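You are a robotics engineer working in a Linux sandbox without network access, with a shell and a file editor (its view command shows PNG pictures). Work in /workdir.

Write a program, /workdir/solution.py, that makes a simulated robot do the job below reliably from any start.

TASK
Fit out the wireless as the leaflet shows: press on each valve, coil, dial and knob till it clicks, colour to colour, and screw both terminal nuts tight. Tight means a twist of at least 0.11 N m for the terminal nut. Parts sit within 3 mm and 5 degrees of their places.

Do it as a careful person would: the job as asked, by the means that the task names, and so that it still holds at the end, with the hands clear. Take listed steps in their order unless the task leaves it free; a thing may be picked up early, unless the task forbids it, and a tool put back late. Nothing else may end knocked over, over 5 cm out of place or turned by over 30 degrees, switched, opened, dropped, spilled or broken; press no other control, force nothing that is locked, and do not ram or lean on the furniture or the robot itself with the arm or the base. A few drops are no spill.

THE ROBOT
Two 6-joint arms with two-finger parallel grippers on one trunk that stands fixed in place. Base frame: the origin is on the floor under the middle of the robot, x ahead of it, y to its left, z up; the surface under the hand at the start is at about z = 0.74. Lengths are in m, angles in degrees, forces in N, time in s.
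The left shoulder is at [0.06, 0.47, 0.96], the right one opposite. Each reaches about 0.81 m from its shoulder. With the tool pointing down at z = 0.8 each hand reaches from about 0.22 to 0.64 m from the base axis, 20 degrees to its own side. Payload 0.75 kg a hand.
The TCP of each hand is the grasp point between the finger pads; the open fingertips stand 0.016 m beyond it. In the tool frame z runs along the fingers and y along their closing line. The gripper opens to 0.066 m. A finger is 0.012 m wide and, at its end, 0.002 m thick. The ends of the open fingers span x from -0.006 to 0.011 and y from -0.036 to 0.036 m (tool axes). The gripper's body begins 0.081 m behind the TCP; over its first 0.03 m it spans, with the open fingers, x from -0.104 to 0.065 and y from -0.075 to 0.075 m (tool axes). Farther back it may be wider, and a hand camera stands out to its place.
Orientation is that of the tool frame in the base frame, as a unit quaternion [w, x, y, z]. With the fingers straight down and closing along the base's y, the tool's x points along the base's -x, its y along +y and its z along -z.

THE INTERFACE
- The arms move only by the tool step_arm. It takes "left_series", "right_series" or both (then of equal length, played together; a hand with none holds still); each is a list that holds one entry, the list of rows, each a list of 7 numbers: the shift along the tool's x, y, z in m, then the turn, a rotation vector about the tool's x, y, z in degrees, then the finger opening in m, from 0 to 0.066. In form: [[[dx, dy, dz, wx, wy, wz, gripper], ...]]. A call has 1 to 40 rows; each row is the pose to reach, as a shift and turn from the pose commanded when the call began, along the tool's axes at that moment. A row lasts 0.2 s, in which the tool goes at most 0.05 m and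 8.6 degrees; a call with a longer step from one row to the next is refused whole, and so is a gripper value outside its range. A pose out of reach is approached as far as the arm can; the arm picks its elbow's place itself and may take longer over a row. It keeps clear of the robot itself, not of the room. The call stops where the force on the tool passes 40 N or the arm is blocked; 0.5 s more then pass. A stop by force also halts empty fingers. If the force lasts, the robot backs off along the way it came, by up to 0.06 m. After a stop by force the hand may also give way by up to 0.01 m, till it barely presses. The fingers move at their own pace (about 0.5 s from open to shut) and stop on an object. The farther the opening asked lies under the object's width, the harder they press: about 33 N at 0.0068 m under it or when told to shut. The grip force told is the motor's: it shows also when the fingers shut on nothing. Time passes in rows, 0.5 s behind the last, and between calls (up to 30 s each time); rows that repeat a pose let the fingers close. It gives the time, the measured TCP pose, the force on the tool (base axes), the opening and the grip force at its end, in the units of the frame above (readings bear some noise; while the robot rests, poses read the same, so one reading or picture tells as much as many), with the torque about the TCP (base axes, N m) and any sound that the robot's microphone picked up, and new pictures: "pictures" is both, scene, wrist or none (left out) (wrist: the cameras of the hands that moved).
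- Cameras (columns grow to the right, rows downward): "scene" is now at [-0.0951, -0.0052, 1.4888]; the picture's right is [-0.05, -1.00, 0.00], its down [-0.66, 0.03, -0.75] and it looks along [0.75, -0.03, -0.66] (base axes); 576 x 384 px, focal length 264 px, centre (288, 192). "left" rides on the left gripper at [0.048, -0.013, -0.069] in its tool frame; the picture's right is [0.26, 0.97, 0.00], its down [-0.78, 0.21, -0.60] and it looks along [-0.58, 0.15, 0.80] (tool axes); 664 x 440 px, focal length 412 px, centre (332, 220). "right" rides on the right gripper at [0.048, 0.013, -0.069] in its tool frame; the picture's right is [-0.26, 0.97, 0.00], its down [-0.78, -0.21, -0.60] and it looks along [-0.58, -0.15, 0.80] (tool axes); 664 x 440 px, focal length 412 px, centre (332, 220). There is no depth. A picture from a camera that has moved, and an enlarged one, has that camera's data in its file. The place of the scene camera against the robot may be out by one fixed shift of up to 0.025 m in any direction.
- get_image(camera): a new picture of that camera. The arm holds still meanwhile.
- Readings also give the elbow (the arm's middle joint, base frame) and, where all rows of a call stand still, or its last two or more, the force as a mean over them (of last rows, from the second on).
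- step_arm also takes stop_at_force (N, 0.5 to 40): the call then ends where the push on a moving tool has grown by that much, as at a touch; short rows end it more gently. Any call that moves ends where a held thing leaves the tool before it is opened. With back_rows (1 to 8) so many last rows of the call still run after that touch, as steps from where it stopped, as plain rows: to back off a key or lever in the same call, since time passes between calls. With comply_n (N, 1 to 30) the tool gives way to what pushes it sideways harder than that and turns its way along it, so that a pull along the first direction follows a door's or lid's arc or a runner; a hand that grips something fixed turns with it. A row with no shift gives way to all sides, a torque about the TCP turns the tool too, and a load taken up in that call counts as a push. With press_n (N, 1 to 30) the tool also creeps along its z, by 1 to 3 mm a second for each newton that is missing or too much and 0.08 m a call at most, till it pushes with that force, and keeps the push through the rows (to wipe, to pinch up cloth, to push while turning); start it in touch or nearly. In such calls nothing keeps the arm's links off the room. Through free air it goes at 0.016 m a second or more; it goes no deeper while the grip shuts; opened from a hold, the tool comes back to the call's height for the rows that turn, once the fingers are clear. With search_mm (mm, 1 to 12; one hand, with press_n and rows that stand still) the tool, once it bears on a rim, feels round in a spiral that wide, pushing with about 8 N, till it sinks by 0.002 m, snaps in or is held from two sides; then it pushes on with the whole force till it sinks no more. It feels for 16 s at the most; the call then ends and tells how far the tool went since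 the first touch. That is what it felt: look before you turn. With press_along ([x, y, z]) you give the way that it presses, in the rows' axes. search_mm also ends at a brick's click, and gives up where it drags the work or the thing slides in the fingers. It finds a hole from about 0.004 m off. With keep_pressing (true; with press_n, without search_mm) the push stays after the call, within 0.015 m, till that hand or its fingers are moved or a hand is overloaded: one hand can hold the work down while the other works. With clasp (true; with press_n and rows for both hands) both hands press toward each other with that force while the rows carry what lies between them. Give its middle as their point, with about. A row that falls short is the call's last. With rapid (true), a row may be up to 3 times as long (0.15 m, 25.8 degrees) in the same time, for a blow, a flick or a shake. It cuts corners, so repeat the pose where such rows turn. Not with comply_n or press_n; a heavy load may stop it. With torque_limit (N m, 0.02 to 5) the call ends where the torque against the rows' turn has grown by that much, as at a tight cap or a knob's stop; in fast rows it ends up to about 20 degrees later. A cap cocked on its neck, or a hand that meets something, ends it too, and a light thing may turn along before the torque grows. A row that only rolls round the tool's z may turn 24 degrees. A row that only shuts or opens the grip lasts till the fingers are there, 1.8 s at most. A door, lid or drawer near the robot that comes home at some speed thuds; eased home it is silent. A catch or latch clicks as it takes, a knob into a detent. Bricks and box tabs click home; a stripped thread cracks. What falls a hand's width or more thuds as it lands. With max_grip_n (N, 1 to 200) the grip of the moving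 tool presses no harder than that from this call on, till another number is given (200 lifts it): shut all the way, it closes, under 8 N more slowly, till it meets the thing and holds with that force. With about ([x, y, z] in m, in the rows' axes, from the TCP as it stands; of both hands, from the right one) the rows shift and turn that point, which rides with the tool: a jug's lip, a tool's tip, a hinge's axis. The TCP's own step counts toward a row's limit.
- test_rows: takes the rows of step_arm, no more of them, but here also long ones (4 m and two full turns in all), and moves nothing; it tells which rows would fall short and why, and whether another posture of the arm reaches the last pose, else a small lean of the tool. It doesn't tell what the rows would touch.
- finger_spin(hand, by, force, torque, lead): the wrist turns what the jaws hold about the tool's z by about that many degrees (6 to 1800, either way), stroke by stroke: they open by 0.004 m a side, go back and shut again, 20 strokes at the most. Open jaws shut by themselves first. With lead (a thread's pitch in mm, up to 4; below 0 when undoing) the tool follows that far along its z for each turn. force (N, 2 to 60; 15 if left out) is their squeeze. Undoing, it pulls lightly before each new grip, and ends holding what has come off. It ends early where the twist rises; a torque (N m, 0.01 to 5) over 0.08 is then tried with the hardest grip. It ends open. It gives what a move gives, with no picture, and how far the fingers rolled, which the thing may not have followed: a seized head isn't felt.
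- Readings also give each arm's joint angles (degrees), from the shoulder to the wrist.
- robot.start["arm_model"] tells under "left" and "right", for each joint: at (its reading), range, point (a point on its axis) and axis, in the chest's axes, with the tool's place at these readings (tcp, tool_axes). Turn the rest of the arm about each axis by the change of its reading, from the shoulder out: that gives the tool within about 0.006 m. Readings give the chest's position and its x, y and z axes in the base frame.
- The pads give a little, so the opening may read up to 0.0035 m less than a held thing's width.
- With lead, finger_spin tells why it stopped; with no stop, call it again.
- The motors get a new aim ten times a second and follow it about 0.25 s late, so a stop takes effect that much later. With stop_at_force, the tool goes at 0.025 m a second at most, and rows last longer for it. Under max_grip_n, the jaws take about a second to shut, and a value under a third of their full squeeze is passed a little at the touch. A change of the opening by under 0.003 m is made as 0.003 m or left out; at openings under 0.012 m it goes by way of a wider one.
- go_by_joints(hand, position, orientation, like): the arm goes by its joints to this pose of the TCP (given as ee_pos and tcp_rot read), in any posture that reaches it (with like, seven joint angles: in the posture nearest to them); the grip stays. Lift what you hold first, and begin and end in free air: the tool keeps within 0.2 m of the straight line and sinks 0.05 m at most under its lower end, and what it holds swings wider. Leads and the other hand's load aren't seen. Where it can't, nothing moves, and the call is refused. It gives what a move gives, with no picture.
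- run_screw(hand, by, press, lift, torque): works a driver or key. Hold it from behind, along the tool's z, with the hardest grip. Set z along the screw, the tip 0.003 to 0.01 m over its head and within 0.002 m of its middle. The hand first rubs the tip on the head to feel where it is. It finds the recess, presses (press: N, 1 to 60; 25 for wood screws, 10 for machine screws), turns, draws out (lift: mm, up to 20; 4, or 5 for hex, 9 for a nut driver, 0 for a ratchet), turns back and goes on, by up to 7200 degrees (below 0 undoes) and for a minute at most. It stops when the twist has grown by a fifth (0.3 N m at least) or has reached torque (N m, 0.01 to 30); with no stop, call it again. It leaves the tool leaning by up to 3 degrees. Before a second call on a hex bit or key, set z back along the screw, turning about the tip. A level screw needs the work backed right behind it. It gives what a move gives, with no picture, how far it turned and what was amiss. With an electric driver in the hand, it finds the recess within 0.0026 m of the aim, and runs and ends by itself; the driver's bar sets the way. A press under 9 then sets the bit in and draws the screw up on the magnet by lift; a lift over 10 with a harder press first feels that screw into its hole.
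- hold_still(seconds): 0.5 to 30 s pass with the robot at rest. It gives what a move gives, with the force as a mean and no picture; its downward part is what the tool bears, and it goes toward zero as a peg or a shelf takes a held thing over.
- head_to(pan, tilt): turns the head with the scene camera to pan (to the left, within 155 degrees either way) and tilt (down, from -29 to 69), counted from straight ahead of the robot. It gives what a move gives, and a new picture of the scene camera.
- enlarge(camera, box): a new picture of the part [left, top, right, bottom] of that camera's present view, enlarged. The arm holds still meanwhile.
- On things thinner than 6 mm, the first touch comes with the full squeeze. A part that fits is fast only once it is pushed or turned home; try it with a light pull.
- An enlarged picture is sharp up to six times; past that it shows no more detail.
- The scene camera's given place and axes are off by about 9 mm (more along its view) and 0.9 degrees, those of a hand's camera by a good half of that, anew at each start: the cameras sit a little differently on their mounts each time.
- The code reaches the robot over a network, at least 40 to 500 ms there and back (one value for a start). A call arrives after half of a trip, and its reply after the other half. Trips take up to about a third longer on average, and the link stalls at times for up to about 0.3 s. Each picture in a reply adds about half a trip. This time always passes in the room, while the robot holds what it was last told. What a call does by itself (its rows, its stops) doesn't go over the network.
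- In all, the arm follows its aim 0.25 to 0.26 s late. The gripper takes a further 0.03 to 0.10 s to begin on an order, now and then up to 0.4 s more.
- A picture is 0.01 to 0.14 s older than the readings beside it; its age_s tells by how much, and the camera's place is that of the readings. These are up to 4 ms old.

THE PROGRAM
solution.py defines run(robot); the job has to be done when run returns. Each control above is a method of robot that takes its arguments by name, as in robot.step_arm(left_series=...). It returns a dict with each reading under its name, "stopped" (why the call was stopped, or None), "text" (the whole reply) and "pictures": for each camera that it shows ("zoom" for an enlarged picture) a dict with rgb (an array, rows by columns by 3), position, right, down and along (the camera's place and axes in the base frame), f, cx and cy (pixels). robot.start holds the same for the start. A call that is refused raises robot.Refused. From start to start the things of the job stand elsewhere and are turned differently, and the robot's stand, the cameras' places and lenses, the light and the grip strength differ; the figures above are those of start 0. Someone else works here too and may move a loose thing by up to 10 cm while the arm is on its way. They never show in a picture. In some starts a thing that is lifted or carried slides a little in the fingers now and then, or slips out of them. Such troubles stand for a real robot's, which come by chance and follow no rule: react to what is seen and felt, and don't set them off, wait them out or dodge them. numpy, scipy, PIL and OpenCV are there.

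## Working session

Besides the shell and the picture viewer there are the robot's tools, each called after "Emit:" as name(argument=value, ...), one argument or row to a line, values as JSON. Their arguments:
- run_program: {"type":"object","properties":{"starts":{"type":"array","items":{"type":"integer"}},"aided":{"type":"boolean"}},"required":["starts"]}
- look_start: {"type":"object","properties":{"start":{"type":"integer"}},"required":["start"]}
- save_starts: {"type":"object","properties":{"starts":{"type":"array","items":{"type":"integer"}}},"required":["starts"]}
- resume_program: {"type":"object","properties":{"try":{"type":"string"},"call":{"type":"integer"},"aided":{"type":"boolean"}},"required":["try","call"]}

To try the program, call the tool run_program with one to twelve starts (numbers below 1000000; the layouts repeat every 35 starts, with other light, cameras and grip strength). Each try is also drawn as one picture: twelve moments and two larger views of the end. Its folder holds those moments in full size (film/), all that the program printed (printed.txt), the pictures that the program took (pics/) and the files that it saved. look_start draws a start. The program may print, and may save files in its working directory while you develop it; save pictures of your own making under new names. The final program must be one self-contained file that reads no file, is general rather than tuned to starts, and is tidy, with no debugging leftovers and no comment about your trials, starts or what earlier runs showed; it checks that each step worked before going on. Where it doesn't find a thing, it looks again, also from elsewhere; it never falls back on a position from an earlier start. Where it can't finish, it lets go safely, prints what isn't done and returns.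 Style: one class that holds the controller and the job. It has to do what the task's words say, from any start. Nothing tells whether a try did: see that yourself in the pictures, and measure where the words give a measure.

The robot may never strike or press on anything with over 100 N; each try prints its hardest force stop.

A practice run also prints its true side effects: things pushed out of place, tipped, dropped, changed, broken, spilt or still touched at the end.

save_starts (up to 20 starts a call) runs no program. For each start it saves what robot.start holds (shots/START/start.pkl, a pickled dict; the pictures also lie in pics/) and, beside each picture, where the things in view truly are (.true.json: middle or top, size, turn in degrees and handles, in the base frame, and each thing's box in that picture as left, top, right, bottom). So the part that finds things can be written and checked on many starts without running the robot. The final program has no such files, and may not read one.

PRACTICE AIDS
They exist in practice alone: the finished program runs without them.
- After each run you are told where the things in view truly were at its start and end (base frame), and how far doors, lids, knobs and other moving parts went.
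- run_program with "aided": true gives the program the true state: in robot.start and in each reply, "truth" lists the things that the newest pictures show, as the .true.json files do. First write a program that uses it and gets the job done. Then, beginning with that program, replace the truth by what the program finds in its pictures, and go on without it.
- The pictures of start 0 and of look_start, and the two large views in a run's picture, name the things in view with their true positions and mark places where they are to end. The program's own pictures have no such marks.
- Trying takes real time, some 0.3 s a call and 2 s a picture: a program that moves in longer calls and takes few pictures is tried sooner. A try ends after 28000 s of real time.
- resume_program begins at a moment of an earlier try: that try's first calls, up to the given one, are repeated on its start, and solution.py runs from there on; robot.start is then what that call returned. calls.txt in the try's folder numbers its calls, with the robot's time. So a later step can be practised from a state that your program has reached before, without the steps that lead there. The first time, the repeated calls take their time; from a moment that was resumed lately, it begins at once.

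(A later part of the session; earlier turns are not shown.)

```bash
cd /workdir && cat build.sh && wc -l src/*.py && cat src/a_arm.py src/b_vis.py
```

```text
#!/bin/sh
cd /workdir && cat src/[a-z]_*.py > sol.py
  172 src/a_arm.py
  148 src/b_vis.py
  210 src/c_shapes.py
  178 src/d_motion.py
  175 src/e_sight.py
   67 src/f_find.py
   76 src/g_plan.py
  199 src/h_job.py
    3 src/z_run.py
 1228 total
"""Fits out the valve wireless in the leaflet's order: nuts, knobs, dials, coils, valves.

Everything is found by fitting outlines to the edges in the pictures. A Kalman filter keeps track of the
arms' joint errors, the hand cameras, the wireless and the part in the hand. Lengths are in metres and
angles in radians, but outlines, pillars and places on the wireless are drawn in millimetres.
"""
from collections import namedtuple
from functools import partial

import cv2
import numpy as np
from scipy.optimize import linear_sum_assignment
from scipy.spatial.distance import cdist
from scipy.spatial.transform import Rotation

# ---------------------------------------------------------------- the arms

TABLE = 0.74
UP = np.array([0.0, 0.0, 1.0])
SIDE = {"left": 1, "right": -1}
OTHER = {"left": "right", "right": "left"}
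SHOULDER = {hand: np.array([0.06, 0.47 * side, 0.96]) for hand, side in SIDE.items()}
UPPER_ARM, FOREARM, HAND = np.array([0.05955, 0.0, 0.3]), 0.3, 0.19974
STRAIGHTEST = np.radians(21)
STIFFNESS = np.degrees([2.5, 2.9, 2.9, 0.6, 0.65, 0.2])
LEVEL_MOVES = np.array([[1, 0, 0], [0, 1, 0], [0, 0, 1], [0, 0, 0], [0, -1, -1], [0, 0, 0.0]])
ROLL = np.eye(6)[5]
WIDEST = 0.066


def turn(axis, angle):
    c, s = np.cos(angle), np.sin(angle)
    i, j = (axis + 1) % 3, (axis + 2) % 3
    R = np.eye(3)
    R[i, i] = R[j, j] = c
    R[j, i], R[i, j] = s, -s
    return R


def exp(v):
    return cv2.Rodrigues(np.array(v, float))[0]


def log(R):
    return Rotation.from_matrix(R).as_rotvec()


def azimuth(v):
    return np.arctan2(v[1], v[0])


def half_turns_off(angle):
    """The angle less the nearest whole number of half turns."""
    return (angle + np.pi / 2) % np.pi - np.pi / 2


def tool_axes(heading, lean):
    """A tool frame that points down, leaning by lean towards heading, with the camera below."""
    return turn(2, heading) @ turn(1, np.pi - lean)


def forward(hand, q):
    """TCP position, tool axes and the 6 x 6 Jacobian at joint angles q."""
    p, R, axes, points = SHOULDER[hand], np.eye(3), [], []
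    links = (None, UPPER_ARM, FOREARM * UP, None, None, HAND * UP)
    for axis, angle, link in zip((2, 1, 1, 2, 1, 2), q, links):
        R = R @ turn(axis, angle)
        axes.append(R[:, axis])
        points.append(p)
        if link is not None:
            p = p + R @ link
    return p, R, np.r_[np.cross(axes, p - np.array(points)).T, np.transpose(axes)]


def carried(lever):
    """Maps a shift and turn at one point to the shift and turn that they bring about at lever from it."""
    M = np.eye(6)
    M[:3, 3:] = np.cross(np.eye(3), lever).T
    return M


def stretch(hand, p, R):
    """How far the wrist is from the shoulder at a tool pose."""
    return np.linalg.norm(p - HAND * R[:, 2] - SHOULDER[hand])


def joint_step(A, miss, q, damping):
    """The least-squares step of the joints that leaves the elbow bent."""
    N, pull = A.T @ A + damping * np.eye(A.shape[1]), A.T @ miss
    if q[2] + np.linalg.solve(N, pull)[2] < STRAIGHTEST:
        N[2, 2] += 1e3
        pull[2] += 1e3 * (STRAIGHTEST - q[2])
    step = np.linalg.solve(N, pull)
    return step / max(1.0, np.abs(step).max() / 0.2)


def seed(hand, p, R):
    """Closed-form joint angles for a tool pose, with the elbow up and the forearm rolled as little as may be."""
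    w = p - HAND * R[:, 2] - SHOULDER[hand]
    a, b, crook = np.linalg.norm(UPPER_ARM), FOREARM, np.arctan2(UPPER_ARM[0], UPPER_ARM[2])
    bend = np.arccos(np.clip((w @ w - a * a - b * b) / (2 * a * b), -1, 0.98))
    raised = np.arctan2(np.hypot(w[0], w[1]), w[2]) - np.arctan2(b * np.sin(bend), a + b * np.cos(bend))
    M = (turn(2, azimuth(w)) @ turn(1, raised + bend)).T @ R
    side = 1.0 if M[0, 2] >= 0 else -1.0
    roll = azimuth(side * M[:, 2]) * min(1.0, np.hypot(M[0, 2], M[1, 2]) / 0.1)
    pitch = side * np.arccos(np.clip(M[2, 2], -1, 1))
    M = (turn(2, roll) @ turn(1, pitch)).T @ M
    return np.array([azimuth(w), raised - crook, bend + crook, roll, pitch, azimuth(M[:, 0])])


def inverse(hand, p, R, tip=np.zeros(3), firm=1.0, near=None):
    """Joint angles that put the point tip of the tool at p and turn the tool to R.

    firm weighs the heading about the vertical, which a round part leaves nearly free.
    """
    q = seed(hand, p - R @ tip, R) if near is None else near.copy()
    forearm_roll, up = q[3], R.T @ UP
    for _ in range(30):
        at, axes, J = forward(hand, q)
        J = carried(axes @ tip) @ J
        level = np.cross(axes @ up, UP)
        spin = log(R @ (exp(level) @ axes).T)[2]
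        weights = np.array([1, 1, 1, 0.1, 0.1, 0.03 * firm, 0.001])
        A = np.r_[J, [np.eye(6)[3]]] * weights[:, None]
        miss = np.r_[p - at - axes @ tip, level[:2], spin, forearm_roll - q[3]] * weights
        step = joint_step(A, miss, q, 1e-7)
        q += step
        if np.abs(step).max() < 1e-5:
            break
    return q


def shifted(hand, q, p):
    """The posture q with its TCP brought to p by waist, shoulder and elbow, while the tool keeps its lean."""
    for _ in range(12):
        at, _, J = forward(hand, q)
        if np.linalg.norm(p - at) < 2e-5:
            break
        q = q + LEVEL_MOVES @ joint_step(J[:3] @ LEVEL_MOVES, p - at, q, 1e-4)
    return q


def between(hand, q0, q1, step):
    """Postures along a straight line of the TCP from q0 to q1, at most step apart."""
    (p0, R0, _), (p1, R1, _) = forward(hand, q0), forward(hand, q1)
    swing = max(np.linalg.norm(log(R1 @ R0.T)), np.abs(q1 - q0).max() * 0.7)
    n = int(max(1, np.ceil(np.linalg.norm(p1 - p0) / step), np.ceil(swing / (3.2 * step))))
    return [shifted(hand, q0 + k * (q1 - q0), p0 + k * (p1 - p0)) for k in np.arange(1, n + 1) / n]


def friction(hand, q):
    """By how much each joint's aim has to lead it before it moves."""
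    reach = np.linalg.norm((forward(hand, q)[0] - SHOULDER[hand])[:2])
    return np.radians([0.15, 0.25 + reach, 0.45, 0.15, 0.2, 0.12])


def lattice(xs, ys, zs):
    return np.array(np.meshgrid(xs, ys, zs)).reshape(3, -1).T


def hand_points(hand, opening):
    """Points on the skin of the hand, in the tool frame."""
    finger = [lattice(np.linspace(-1.5 - 0.37 * d, 8.3 + 0.2 * d, 3), [0.1 * d, min(2 + 0.44 * d, 36)], [16 - d])
              for d in (0, 8, 17, 27, 38, 50, 64, 80)]
    finger = np.vstack(finger) + [0, opening * 500, 0]
    rail = lattice([-35, -13, 9, 30], np.linspace(-76, 76, 9), [-81, -112])
    camera = lattice([45, 65], -SIDE[hand] * np.array([5, 24]), [-70, -92])
    bracket = lattice([-104, -70], [-25, 0, 25], [-81, -125])
    wrist = lattice([-36, 0, 36], [-36, 0, 36], [-140, -170, -200, -235])
    return np.vstack([finger, finger * [1, -1, 1], rail, camera, bracket, wrist]) / 1000


# ---------------------------------------------------------------- fitting outlines to pictures

View = namedtuple("View", "rgb t R f c fields")
Fit = namedtuple("Fit", "t R shift weight agree count")
MOUNT = {hand: (np.array([0.0478, -0.0129 * side, -0.0693]),
                np.array([[0.2558 * side, -0.7758, -0.5767], [0.9667, 0.2055 * side, 0.1524 * side], [0.0, -0.5965, 0.8026]]))
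         for hand, side in SIDE.items()}
LIGHT, DARK, ANY = (0.33, 0.33, 0.33), (-0.33, -0.33, -0.33), (0, 0, 0)


def view_of(picture, t=None, R=None):
    if t is None:
        t, R = np.array(picture["position"]), np.transpose([picture["right"], picture["down"], picture["along"]])
    U, _, V = np.linalg.svd(R)
    rgb = cv2.GaussianBlur(np.asarray(picture["rgb"], np.float32), (0, 0), 0.8)
    return View(rgb, t, U @ V, picture["f"], np.array([picture["cx"], picture["cy"]]) - 0.5, {})


def project(view, points):
    seen = (points - view.t) @ view.R
    return view.c + view.f * seen[..., :2] / np.maximum(seen[..., 2:], 1e-3)


def inside(view, pixels, margin=0):
    return ((pixels > 3 - margin) & (pixels < np.array(view.rgb.shape[1::-1]) - 4 + margin)).all(-1)


def sample(view, pixels):
    x, y = np.float32(pixels).reshape(-1, pixels.shape[-2], 2).transpose(2, 0, 1)
    return cv2.remap(view.rgb, x, y, cv2.INTER_LINEAR, borderMode=cv2.BORDER_REPLICATE).reshape(*pixels.shape[:-1], 3)


def blinded(view, hulls):
    """The view without what lies behind each of these clouds of points."""
    rgb = view.rgb.copy()
    for points in hulls:
        points = points[(points - view.t) @ view.R[:, 2] > 0.01]
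        if len(points) > 2:
            cv2.fillConvexPoly(rgb, cv2.convexHull(np.int32(project(view, points))), (np.nan,) * 3)
    return view._replace(rgb=rgb, fields={})


def spread(mm, degrees):
    """The covariance of a shift and a turn."""
    return np.diag(np.r_[np.ones(3) * mm / 1000, np.ones(3) * np.radians(degrees)] ** 2)


def edges_in(view, outline, t, R, margin=0):
    """Points, pixels, inward normals and colours of the outline of a thing at t, R, as far as the view shows it."""
    table = outline((view.t - t) @ R * 1000)
    points = t + table[:, :3] @ R.T / 1000
    pixels = project(view, points)
    along, inward = (project(view, points + table[:, k:k + 3] @ R.T * 1e-4) - pixels for k in (3, 6))
    normals = along[:, ::-1] * [-1, 1] / (np.linalg.norm(along, axis=1)[:, None] + 1e-12)
    normals *= np.sign((normals * inward).sum(1))[:, None]
    seen = inside(view, pixels, margin)
    if not margin:
        seen[seen] = np.isfinite(view.rgb[pixels[seen, 1].astype(int), pixels[seen, 0].astype(int), 0])
    return points[seen], pixels[seen], normals[seen], table[seen, 9:]


def leverage(view, points, pixels, normals, t):
    """How far each edge point goes along its normal as the thing shifts, and as it turns about t."""
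    push = np.transpose([((project(view, points + e * 1e-5) - pixels) * normals).sum(1) for e in np.eye(3)]) * 1e5
    return np.c_[push, np.cross(points - t, push)]


def slope_field(view, colour, cell):
    """The ways in which a colour rises across the picture, at every cell-th pixel and within a blank border."""
    if (colour, cell) not in view.fields:
        level = cv2.GaussianBlur(view.rgb @ np.float32(colour if any(colour) else LIGHT), (0, 0), cell * 0.7)
        slopes = np.nan_to_num(np.stack(np.gradient(level[::cell, ::cell], axis=(1, 0)), 2))
        slopes /= np.linalg.norm(slopes, axis=2)[..., None] + 5
        view.fields[colour, cell] = np.pad(slopes, [(100, 100), (100, 100), (0, 0)])
    return view.fields[colour, cell]


def vote(view, outline, t, R, doubt, reach, trials=np.zeros((1, 6))):
    """Slide the outline over the picture by up to reach pixels; gives the votes for the best shift and turn, and that."""
    cell = int(max(2, np.ceil(reach / 24)))
    r, best = int(np.ceil(reach / cell)), (0.0, np.zeros(6))
    for x in trials:
        points, pixels, normals, colours = edges_in(view, outline, t + x[:3], exp(x[3:]) @ R, r * cell)
        votes = np.zeros((2 * r + 1, 2 * r + 1), np.float32)
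        corners = np.round(pixels / cell).astype(int) + 100 - r
        for (u, v), normal, colour in zip(corners, np.float32(normals), map(tuple, colours)):
            match = slope_field(view, colour, cell)[v:v + 2 * r + 1, u:u + 2 * r + 1] @ normal
            match = np.maximum(match, 0 if any(colour) else -match)
            votes += match * match * match
        if votes.max() > best[0]:
            slide = np.array(np.unravel_index(votes.argmax(), votes.shape)[::-1]) - r
            J = leverage(view, points, pixels, normals, t + x[:3]) / cell
            best = votes.max(), x + np.linalg.solve(J.T @ J + np.linalg.inv(doubt), J.T @ (normals @ slide))
    return best


def colour_steps(view, pixels, normals, colours, span):
    """Offsets and weights of the steps in colour within span pixels to either side of each edge point."""
    k = np.arange(-span - 2, span + 3)
    profile = sample(view, pixels[:, None] + k[:, None] * normals[:, None])
    change = np.nan_to_num(profile[:, 2:] - profile[:, :-2]) / 2
    slope = np.where(colours.any(1)[:, None], (change * colours[:, None]).sum(2), np.linalg.norm(change, axis=2) / 2)
    a, b, c = slope[:, :-2], slope[:, 1:-1], slope[:, 2:]
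    peak = (b > a) & (b >= c) & (b > 1.5)
    offsets = k[2:-2] + np.where(peak, 0.5 * (a - c) / np.minimum(a - 2 * b + c, -1e-6), 0)
    return offsets, peak * b**2 / (b**2 + 25) * (b / np.maximum(b.max(1, keepdims=True), 1e-3)) ** 2


def align(sights, t0, R0, doubt, start=np.zeros(6), spans=(12, 8, 5, 4, 4)):
    """Fit a thing's pose to its edges in (view, outline) pairs; doubt is the covariance of its shift and turn."""
    x, firm = start, np.linalg.inv(doubt)
    for span in spans:
        t, R, found = t0 + x[:3], exp(x[3:]) @ R0, []
        for view, outline in sights:
            points, pixels, normals, colours = edges_in(view, outline, t, R)
            if len(points):
                found.append((leverage(view, points, pixels, normals, t), *colour_steps(view, pixels, normals, colours, span)))
        if not found:
            return Fit(t0, R0, np.zeros(6), np.zeros((6, 6)), 0.0, 0)
        J, offsets, weights = map(np.concatenate, zip(*found))
        step = np.zeros(6)
        for width in np.geomspace(span / 2, max(span / 6, 0.9), 8):
            share = weights * np.exp(-0.5 * ((offsets - (J @ step)[:, None]) / width) ** 2)
            total = share.sum(1)
            w = total / (total + 0.15)
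            weight = J.T @ (J * w[:, None]) / width**2
            pull = J.T @ (w * (share * offsets).sum(1) / (total + 1e-9)) / width**2
            step = np.linalg.solve(weight + firm, pull - firm @ x)
        x = x + step
    return Fit(t0 + x[:3], exp(x[3:]) @ R0, x, weight, w.mean(), len(w))


def locate(view, outline, t, R, doubt):
    """Fit a thing's pose from as far off as its doubt allows."""
    points, pixels, normals, _ = edges_in(view, outline, t, R, 30)
    if len(points) < 15:
        return Fit(t, R, np.zeros(6), np.zeros((6, 6)), 0.0, 0)
    J = leverage(view, points, pixels, normals, t)
    blur = np.sqrt(((J @ doubt) * J).sum(1).mean())
    fits = [align([(view, outline)], t, R, doubt)]
    if blur > 3:
        roll = np.r_[np.cross(view.R[:, 2], t - points.mean(0)), view.R[:, 2]]
        wide = min(4.0, 2 * np.degrees(np.sqrt(roll[3:] @ doubt[3:, 3:] @ roll[3:])) // 1.5)
        trials = np.outer(np.radians(1.5) * np.arange(-wide, wide + 1), roll)
        fits.append(align([(view, outline)], t, R, doubt, vote(view, outline, t, R, doubt, min(96, 4 * blur), trials)[1]))
    return max(fits, key=lambda fit: fit.agree * np.sqrt(fit.count))
```

```bash
cd /workdir && cat src/c_shapes.py src/d_motion.py
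```

```text
# ---------------------------------------------------------------- what the things look like
# An outline is a table of edge points: place, tangent, the way inward, and the colour that rises inward.

RED, YELLOW, GREEN, BLUE = (1, -0.5, -0.5), (0.5, 0.5, -1), (-0.7, 1, -0.3), (-0.8, -0.2, 1)
ORANGE, PURPLE, BRASS, WOOD = (0.8, 0, -0.8), (0.3, -1, 0.7), (0.7, 0.3, -1), (1, -0.4, -0.6)
AXIS = (0, 0)
PANEL = 56.0
COLUMNS = (-35, 23, 81, 139)
SOCKETS = {colour: (x, 62) for colour, x in zip((RED, YELLOW, GREEN, BLUE), COLUMNS)}
PATCHES = {ORANGE: (-148, 62), PURPLE: (-96, 62)}
KNOB_SPINDLES = [(x, 10) for x in COLUMNS]
DIAL_SPINDLES = [(-128, -48), (-45, -48)]
POSTS = [(60, -60), (135, -60)]


def line(a, b, inward, colour, n):
    a, b = np.array(a, float), np.array(b, float)
    points = a + np.outer(np.arange(n) + 0.5, b - a) / n
    return np.c_[points, np.tile([*(b - a) / np.linalg.norm(b - a), *inward, *colour], (n, 1))]


def arc(centre, z, r, colour, n, middle=0.0, half=np.pi):
    a = middle + half * ((2 * np.arange(n) + 1) / n - 1)
    out = np.c_[np.cos(a), np.sin(a), 0 * a]
    return np.c_[[*centre, z] + r * out, np.cross(UP, out), -out, np.tile(colour, (n, 1))]


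def near_arc(centre, z, r, eye, colour, n, half=1.3):
    return arc(centre, z, r, colour, n, azimuth(eye[:2] - centre), half)


def far_arc(centre, z, r, eye, colour, n, half=np.pi / 2):
    return arc(centre, z, r, colour, n, azimuth(centre - eye[:2]), half)


def flanks(centre, r0, z0, r1, z1, eye, colour, n):
    """The two lines along which an upright cone or cylinder is seen against its ground."""
    away, slope = eye - [*centre, z0], (r1 - r0) / (z1 - z0)
    half = np.arccos(np.clip((r0 + slope * away[2]) / (np.hypot(*away[:2]) + 1e-6), -1, 1))
    outs = [turn(2, azimuth(away) + a)[:, 0] for a in (half, -half)]
    return np.vstack([line([*centre, z0] + r0 * e, [*centre, z1] + r1 * e, -e, colour, n) for e in outs])


def unhidden(table, eye, pillars):
    """The edge points that no pillar (x, y, radius, foot, top) hides from the eye."""
    x, y, r, foot, top = np.transpose(pillars)[..., None]
    sight = eye - table[:, :3]
    low, high = np.sort(np.clip((np.array([foot, top]) - table[:, 2]) / (sight[:, 2] + 1e-9), 0, 1), axis=0)
    dx, dy = table[:, 0] - x, table[:, 1] - y
    k = np.clip(-(dx * sight[:, 0] + dy * sight[:, 1]) / ((sight[:, :2] ** 2).sum(1) + 1e-9), low, high)
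    return table[~((np.hypot(dx + k * sight[:, 0], dy + k * sight[:, 1]) < r) & (high > low)).any(0)]


def wireless_outline(eye, pillars=()):
    edges, pillars = [], list(pillars)
    for colour, at in SOCKETS.items():
        edges += [arc(at, PANEL, 24.63, colour, 36), arc(at, PANEL + 11, 15.33, DARK, 28),
                  far_arc(at, PANEL + 11, 18, eye, LIGHT, 12)]
        pillars.append((*at, 17.4, PANEL, PANEL + 10.4))
    for at in KNOB_SPINDLES + DIAL_SPINDLES:
        edges += [flanks(at, 2.8, PANEL + 1, 2.8, PANEL + 9, eye, BRASS, 4), far_arc(at, PANEL + 13, 1.7, eye, BRASS, 3, 1.0)]
        pillars.append((*at, 2.4, PANEL, PANEL + 10))
    for at in POSTS:
        edges += [far_arc(at, PANEL + 3.85, 8.66, eye, BRASS, 12), far_arc(at, PANEL + 17.1, 2, eye, BRASS, 3, 1.0),
                  flanks(at, 2.9, PANEL + 10, 2.9, PANEL + 15, eye, BRASS, 3)]
        pillars.append((*at, 2.6, PANEL, PANEL + 15))
    for s in (1, -1):
        for colour, (x, y) in PATCHES.items():
            edges += [line([x + s * 13.7, y - 24, PANEL], [x + s * 13.7, y + 24, PANEL], [-s, 0, 0], colour, 10),
                      line([x - 13.5, y + s * 24.2, PANEL], [x + 13.5, y + s * 24.2, PANEL], [0, -s, 0], colour, 7)]
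            pillars.append((x, y + s * 9.5, 2.5, PANEL, PANEL + 12))
        zx, zy = PANEL - 3.8 * (s * eye[:2] > (168, 93))
        edges += [line([s * 167.7, -92, zx], [s * 167.7, 92, zx], [s, 0, 0], WOOD, 24),
                  line([-167, s * 92.6, zy], [167, s * 92.6, zy], [0, s, 0], WOOD, 40)]
        if s * eye[0] > 180:
            edges.append(line([s * 178.2, -98, 2.8], [s * 178.2, 98, 2.8], [s, 0, 0], LIGHT, 20))
        if s * eye[1] > 105:
            edges.append(line([-173, s * 103.6, 2.8], [173, s * 103.6, 2.8], [0, s, 0], LIGHT, 30))
    return unhidden(np.vstack(edges), eye, pillars)


def knob_outline(eye):
    return np.vstack([arc(AXIS, 19.2, 7.87, BRASS, 40), near_arc(AXIS, 0.4, 12.55, eye, ANY, 14),
                      far_arc(AXIS, 18.6, 12.25, eye, ANY, 20, 1.4), flanks(AXIS, 12.8, 1.5, 12.8, 17.5, eye, ANY, 4)])


def nut_outline(eye):
    return np.vstack([arc(AXIS, 15.9, 3.19, DARK, 24), near_arc(AXIS, 7, 12.8, eye, ANY, 14),
                      near_arc(AXIS, 16, 12.2, eye, ANY, 14), far_arc(AXIS, 15.3, 12.36, eye, ANY, 20, 1.4),
                      flanks(AXIS, 12.85, 8, 12.85, 14.5, eye, ANY, 4)])


def dial_outline(eye):
    edges = [arc(AXIS, 24.1, 10.36, BRASS, 40), near_arc(AXIS, 0.8, 28.2, eye, ANY, 30, np.pi / 2),
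             far_arc(AXIS, 1.6, 28.2, eye, ANY, 24), far_arc(AXIS, 23.4, 16.2, eye, ANY, 14, 1.0)]
    return unhidden(np.vstack(edges), eye, [(0, 0, 15, 3, 22)])


def valve_outline(colour, eye):
    edges = [flanks(AXIS, 14.95, 2, 14.95, 28, eye, colour, 14), flanks(AXIS, 7.36, 47, 7.36, 64, eye, DARK, 8),
             flanks(AXIS, 14.44, 38, 18.95, 56, eye, ANY, 8)]
    if eye[2] > 8:
        edges.append(near_arc(AXIS, 0.6, 14.8, eye, colour, 20))
    if eye[2] > 38:
        edges += [far_arc(AXIS, 29.9, 14.83, eye, colour, 16, 1.3), near_arc(AXIS, 29.9, 14.83, eye, ANY, 14, 1.2)]
    return unhidden(np.vstack(edges), eye, [(0, 0, 6.8, 44, 70), (0, 0, 2.5, 30, 44)])


def coil_outline(colour, radius, eye):
    """A wound disc across x, upright on a dark block."""
    swing, middle = turn(1, np.pi / 2), np.array([0, 0, 16.2 + radius])
    seen, r = (eye - middle) @ swing, radius - 0.7
    if abs(seen[2]) > 12:
        near = np.sign(seen[2])
        disc = [far_arc(AXIS, near * 9.25, r, seen, colour, 24, 1.4), near_arc(AXIS, -near * 9.25, r, seen, colour, 24, 1.4),
                arc(AXIS, near * 9.95, 9.5, -np.array(colour), 16)]
    else:
        disc = [near_arc(AXIS, s * 9.25, r, seen, colour, 16, 1.0) for s in (1, -1)]
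        for s, rim in zip((1, -1), disc):
            rim[:, 6:9] = 0, 0, -s
    disc = np.vstack(disc + [flanks(AXIS, radius, -7, radius, 7, seen, colour, 6)])
    disc[:, :9] = (disc[:, :9].reshape(-1, 3, 3) @ swing.T).reshape(-1, 9)
    disc[:, :3] += middle
    corners = np.array([[1, 1, 1], [-1, 1, 1], [-1, -1, 1], [1, -1, 1]]) * [9.7, 17.9, 0.4]
    sides = list(zip(corners, np.roll(corners, -1, 0)))
    front = [(eye - a) @ np.cross(b - a, UP) > 0 for a, b in sides]
    block = [line(a, b, UP, ANY, 8) for (a, b), shown in zip(sides, front) if shown]
    block += [line(a + UP, a + 12 * UP, -a * [1, 1, 0], ANY, 6) for k, a in enumerate(corners) if front[k] != front[k - 1]]
    return np.vstack([disc[disc[:, 2] > 19], *block])


def finger_outline(opening, eye):
    finger = np.vstack([line([8.2, 0.1, 16.1], [-0.2, -0.2, 15.6], [0, 1, 0], DARK, 8),
                        line([-2.2, 0.0, 13.6], [-18.1, 4.3, -29.4], [0, 1, 0], DARK, 16),
                        line([8.65, 2.0, 14.2], [15.25, 16.5, -18.8], [-1, 0, 0], DARK, 16)])
    finger[:, 1] += opening * 500
    return np.vstack([finger, finger * [1, -1, 1, 1, -1, 1, 1, -1, 1, 1, 1, 1]])


def finger_hulls(opening):
    wedge = [[-2.5, -0.8, 16.5], [9.5, -0.8, 17], [9.5, 2.5, 17], [-29, 6, -55], [16.5, 18, -20], [-29, 42, -55]]
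    root = [[16.5, 18, -20], [17.5, 30, -27], [17.5, 50, -35], [10, 50, -50], [-29, 6, -55], [-29, 50, -55]]
    return [(np.array(corners) + [0, opening * 500, 0]) * [1, s, 1] / 1000 for corners in (wedge, root) for s in (1, -1)]


# A kind of part: its outline; its body as pillars (y, radius, top); a ring on it (radius, height) and that ring's
# tint against the table (lighter, redder, bluer); its height and width at the grip; and how high over the panel it
# stands when it meets its place and when it is home.
Kind = namedtuple("Kind", "name outline pillars ring tint grip width meets home flat", defaults=[False])
Part = namedtuple("Part", "kind t R")
Place = namedtuple("Place", "kind at")

NUT = Kind("terminal nut", nut_outline, ((0, 13, 16),), (12.5, 11), (-0.68, 0.21, -0.72), 0.0125, 0.025, 0.017, 0.004)
KNOB = Kind("knob", knob_outline, ((0, 13, 19),), (10.3, 19), (0.48, -0.14, 0.23), 0.013, 0.025, 0.0135, 0.0005)
DIAL = Kind("dial", dial_outline, ((0, 17, 24), (0, 28.5, 5)), (16.5, 14), (-1.25, 0.33, -0.26), 0.017, 0.032, 0.0135, 0.0005)
COILS = {colour: Kind(name + " coil", partial(coil_outline, colour, r), tuple((y, 11, 16 + 2 * r) for y in np.linspace(10 - r, r - 10, 4)),
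                      (6, 16 + 1.63 * r), tint, 0.02 + r / 1000, 0.019, 0.012, 0.0, True)
         for name, colour, r, tint in (("purple", PURPLE, 22, (-0.35, 0.17, 0.79)), ("orange", ORANGE, 29, (-0.38, 0.38, -0.58)))}
VALVES = {colour: Kind(name + " valve", partial(valve_outline, colour), ((0, 19.5, 88),), (15, 14), tint, 0.06, 0.036, 0.011, 0.0)
          for name, colour, tint in (("red", RED, (-0.85, 0.89, -0.36)), ("yellow", YELLOW, (-0.42, 0.05, -0.98)),
                                     ("green", GREEN, (-0.78, -0.62, 0.04)), ("blue", BLUE, (-0.6, -0.46, 1.0)))}
PLACES = ([Place(NUT, at) for at in POSTS] + [Place(KNOB, at) for at in KNOB_SPINDLES] + [Place(DIAL, at) for at in DIAL_SPINDLES[::-1]]
          + [Place(kind, PATCHES[colour]) for colour, kind in COILS.items()]
          + [Place(kind, SOCKETS[colour]) for colour, kind in VALVES.items()])


def body_of(kind):
    """Points round a part, in its own frame."""
    ring = np.array([turn(2, a)[:, 0] for a in np.arange(8) * np.pi / 4]) * 1.08
    return np.vstack([[0, y, z] + r * ring for y, r, top in kind.pillars for z in (0, top)]) / 1000




def likeness(view, kind, feet, table):
    """How well the colours fit a part of that kind that stands at each of these points."""
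    (r, z), towards = kind.ring, azimuth((view.t - feet).T)[:, None] + [-0.9, -0.45, 0, 0.45, 0.9]
    ring = feet[:, None] + np.stack([r * np.cos(towards), r * np.sin(towards), z + 0 * towards], 2) / 1000
    pixels = project(view, ring)
    tint = np.log((sample(view, pixels) + 12) / (table + 12)) @ np.transpose([LIGHT, (1, -1, 0), (-0.5, -0.5, 1)])
    match = np.exp(-0.5 * (((tint - kind.tint) / [0.33, 0.17, 0.25]) ** 2).sum(2))
    return (np.nan_to_num(match) * inside(view, pixels)).mean(1)


def settle(view, part, mm, degrees):
    """Fit a standing part from a guess that is so far out; gives how well it fits and the part, or None if it is out of view."""
    kind, t, R = part
    whole = len(kind.outline((view.t - t) @ R * 1000))
    doubt = spread([mm, mm, 2], [0.4, 0.4, min(degrees, 15) if kind.flat else 0.01])
    turns = np.arange(-(degrees // 15), degrees // 15 + 1) * np.radians(15) if kind.flat else [0]
    reach = min(96, 2.5 * mm / 1000 * view.f / np.linalg.norm(t - view.t))
    fit = align([(view, kind.outline)], t, R, doubt, vote(view, kind.outline, t, R, doubt, reach, np.outer(turns, ROLL))[1], (5, 4, 3, 3))
    if fit.count > 0.55 * whole:
        return fit.agree, Part(kind, fit.t, turn(2, azimuth(fit.R[:, 0])))


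def spot(view, kinds, feet):
    """The parts of these kinds that seem to stand at any of these points, each with its score."""
    table, found = np.nanmedian(sample(view, project(view, feet[feet[:, 2] == feet[:, 2].min()][::40])), axis=0), []
    for kind in kinds:
        match = np.concatenate([likeness(view, kind, chunk, table) for chunk in np.array_split(feet, 4)])
        for _ in range(25):
            t = feet[match.argmax()]
            if match.max() < 0.35:
                break
            match[np.linalg.norm(feet - t, axis=1) < 0.02] = 0
            agree, part = settle(view, Part(kind, t, turn(2, -np.pi / 2)), 8, 90) or (0, None)
            if agree > 0.63 and (alike := likeness(view, kind, part.t[None], table)[0]) > 0.2:
                found.append((agree + 0.15 * alike, part))
    return found
# ---------------------------------------------------------------- the controller and the job

OFFSET, PLAY, CAMERA = ({hand: slice(k + 18 * i, k + 6 + 18 * i) for i, hand in enumerate(SIDE)} for k in (0, 6, 12))
WIRELESS, IN_HAND, HEAD, STATES = slice(36, 39), slice(39, 45), slice(45, 51), 51
PLAY_SIZE = np.radians([0.15, 0.15, 0.2, 0.4, 0.6, 0.3])
PINCH = np.array([0.002, 0.0, 0.008])
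FOOTPRINT = np.array([0.18, 0.105])
LEANS = np.radians(np.arange(0, 79, 3))
Grasp = namedtuple("Grasp", "cost hand part lean heading goal")


class Fitter:
    def __init__(self, robot):
        self.robot = robot
        self.reply = robot.start
        self.aim = {hand: self.joints(hand) for hand in SIDE}
        self.sag = {hand: np.zeros(6) for hand in SIDE}
        self.opening = {hand: WIDEST for hand in SIDE}
        self.last_seen = dict(self.aim)
        self.mount = dict(MOUNT)
        arm = np.r_[np.radians([1.2, 1.0, 1.2, 2.5, 2.5, 2.5]), PLAY_SIZE, [0.0007] * 3, np.radians([0.3] * 3)]
        self.state = np.zeros(STATES)
        self.state[WIRELESS] = 0.56, 0.0, -np.pi / 2
        self.doubt = np.diag(np.r_[arm, arm, np.zeros(15)] ** 2)
        self.doubt[HEAD, HEAD] = spread(14, 0.7)
        self.head = None
        self.holder = self.held = None
        self.loose, self.fitted, self.tight = [], [], []
        self.clicks = 0

    # ------------------------------------------------------------ moving

    def call(self, name, **args):
        reply = getattr(self.robot, name)(**args)
        if "left_ee_pos" in reply:
            self.reply = reply
        self.clicks += any(word in str(reply.get("heard")) for word in ("snap", "click"))
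        return reply

    def joints(self, hand):
        """The motors' angles, sharpened by the finer reading of the tool's place."""
        q = np.radians(self.reply[hand + "_joint angles"])[[0, 1, 3, 4, 5, 6]]
        q[[0, 3, 5]] *= -SIDE[hand]
        p, _, J = forward(hand, q)
        return q + J[:3].T @ np.linalg.solve(J[:3] @ J[:3].T + 0.005 * np.eye(3), self.reply[hand + "_ee_pos"] - p)

    def joint_errors(self, hand):
        return self.state[OFFSET[hand]] + self.state[PLAY[hand]]

    def posture(self, hand):
        return self.joints(hand) + self.joint_errors(hand)

    def pose(self, hand):
        return forward(hand, self.posture(hand))[:2]

    def width(self, hand):
        return self.reply[hand + "_gripper_width"]

    def send(self, hand, aims, **options):
        """Play a list of joint aims as rows, with more of them where a step would be too long."""
        steps = [self.aim[hand]]
        for q in aims:
            (p0, R0, _), (p1, R1, _) = forward(hand, steps[-1]), forward(hand, q)
            most = 23.0 if np.abs(q - steps[-1])[:5].max() < 1e-9 else 8.0
            n = int(max(np.linalg.norm(p1 - p0) / 0.045, np.degrees(np.linalg.norm(log(R0.T @ R1))) / most)) + 1
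            steps += list(np.linspace(steps[-1], q, n + 1)[1:])
        for k in range(1, len(steps), 40):
            p0, R0, _ = forward(hand, self.aim[hand])
            poses = [forward(hand, q) for q in steps[k:k + 40]]
            rows = [np.r_[R0.T @ (p - p0), np.degrees(log(R0.T @ R)), self.opening[hand]].tolist() for p, R, _ in poses]
            reply = self.call("step_arm", **{hand + "_series": [rows]}, **options)
            if any("out of reach" in key for key in reply):
                self.aim[hand] = self.joints(hand) + self.sag[hand]
                raise RuntimeError(f"the {hand} hand fell short")
            if reply["stopped"]:
                self.aim[hand] = self.joints(hand)
                break
            self.aim[hand] = steps[k:k + 40][-1]
        if abs(self.aim[hand][3] - self.joints(hand)[3]) > 0.1:
            self.aim[hand] = inverse(hand, *forward(hand, self.aim[hand])[:2], near=self.joints(hand))
        return reply

    def move(self, hand, *goals, step=0.03, touch=False, **options):
        """Go through postures in straight lines, with each joint's aim leading it by its friction."""
        last, errors = self.joints(hand), self.joint_errors(hand)
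        path = [q - errors for a, b in zip((last + errors, *goals), goals) for q in between(hand, a, b, step)]
        lead, aims = self.aim[hand] - last - self.sag[hand], []
        for q in path:
            band = friction(hand, q)
            lead = np.clip(np.clip(lead, -band, band) + (q - last) * band / np.radians(0.06), -band, band)
            aims.append(q + self.sag[hand] + lead)
            last = q
        reply = self.send(hand, aims, **options)
        if not touch and not reply["stopped"]:
            lead = self.aim[hand] - self.joints(hand) - self.sag[hand]
            self.sag[hand] += lead - np.clip(lead, -band, band)
        return reply

    def set_fingers(self, hand, opening, **options):
        self.opening[hand] = float(min(opening, WIDEST))
        return self.send(hand, [self.aim[hand]] * 3, **options)

    def push(self, hand, point, newtons):
        """Bear down that much harder at a point, by winding up each joint with the torque that it takes."""
        p, _, J = forward(hand, self.posture(hand))
        wind = (carried(point - p) @ J)[2] * -newtons / STIFFNESS
        return self.send(hand, [self.aim[hand] + wind * k for k in (1 / 3, 2 / 3, 1, 1)])

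    def ease(self, hand):
        """Take all push off the joints."""
        slack = self.joints(hand) + self.sag[hand]
        return self.send(hand, [self.aim[hand] + (slack - self.aim[hand]) * k for k in (1 / 3, 2 / 3, 1)])

    # ------------------------------------------------------------ keeping clear

    def wireless(self):
        x, y, heading = self.state[WIRELESS]
        return np.array([x, y, TABLE]), turn(2, heading)

    def on_panel(self, place, height=0.0):
        """A part of the place's kind, upright at that height over the place."""
        t, R = self.wireless()
        return Part(place.kind, t + R @ [*place.at, PANEL] / 1000 + height * UP, R)

    def pillars(self, but=None):
        """All that stands on the table and the panel, but for one part or place, as rows of x, y, radius, foot, top."""
        parts = [part for part in self.loose if part is not but]
        parts += [self.on_panel(place, place.kind.home) for place in self.fitted if place is not but]
        rows = [[*(t + R[:, 1] * y / 1000)[:2], r / 1000, t[2], t[2] + top / 1000] for kind, t, R in parts for y, r, top in kind.pillars]
        for place in PLACES:
            if place not in self.fitted and place is not but:
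                t = self.on_panel(place).t
                rows.append([*t[:2], 0.018 if place.kind in VALVES.values() else 0.01, t[2], t[2] + place.kind.meets])
        return np.array(rows).reshape(-1, 5)

    def clearance(self, points, pillars, slack=0.0):
        """The least gap between the points and anything; slack lets each come nearer to what lies flat under it."""
        t, R = self.wireless()
        z = points[:, 2] - TABLE
        chassis = np.maximum((np.abs((points - t) @ R[:, :2]) - FOOTPRINT).max(1), z + slack - PANEL / 1000)
        trunk = np.maximum(points[:, 0] - 0.21, z - 0.1)
        aside = np.hypot(points[:, :1] - pillars[:, 0], points[:, 1:2] - pillars[:, 1]) - pillars[:, 2]
        return min(gaps.min() for gaps in (z + slack, chassis, trunk, np.maximum(aside, points[:, 2:] - pillars[:, 4])))

    def room(self, points, pillars):
        """The least gap, seen from above, between the points and the wireless or a pillar."""
        t, R = self.wireless()
        aside = np.hypot(points[:, :1] - pillars[:, 0], points[:, 1:2] - pillars[:, 1]) - pillars[:, 2]
        return min(aside.min(), (np.abs((points - t) @ R[:, :2]) - FOOTPRINT).max(1).min())

    def skin(self, hand):
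        """Points round the hand and what it holds, in the tool frame."""
        points = hand_points(hand, self.width(hand))
        if self.holder == hand:
            kind, t, R = self.in_hand()
            points = np.vstack([points, t + body_of(kind) @ R.T])
        return points

    def travel(self, hand, goal, **options):
        """Go to a posture: straight up as far as it takes to clear everything, across, and straight down."""
        ends = [(q, forward(hand, q)[0]) for q in (self.posture(hand), goal)]
        points, pillars = self.skin(hand), self.pillars()
        for height in min(p[2] for _, p in ends) + np.arange(0, 0.25, 0.015):
            stops = [shifted(hand, q, np.r_[p[:2], max(p[2], height)]) for q, p in ends]
            poses = (forward(hand, q) for q in stops[:1] + between(hand, *stops, 0.025))
            if all(self.clearance(p + points @ R.T, pillars) > 0.022 for p, R, _ in poses):
                break
        way = [q for q, (_, p) in zip(stops, ends) if p[2] < height]
        reply = self.move(hand, *way, goal, **options)
        if reply["stopped"]:
            raise RuntimeError(f"the {hand} hand was stopped on its way")
        return reply

    def park(self, hand):
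        home = np.array([0.35, 0.42 * SIDE[hand], 1.0])
        if np.linalg.norm(self.pose(hand)[0] - home) > 0.03:
            self.travel(hand, inverse(hand, home, tool_axes(0, 0.15)))
```

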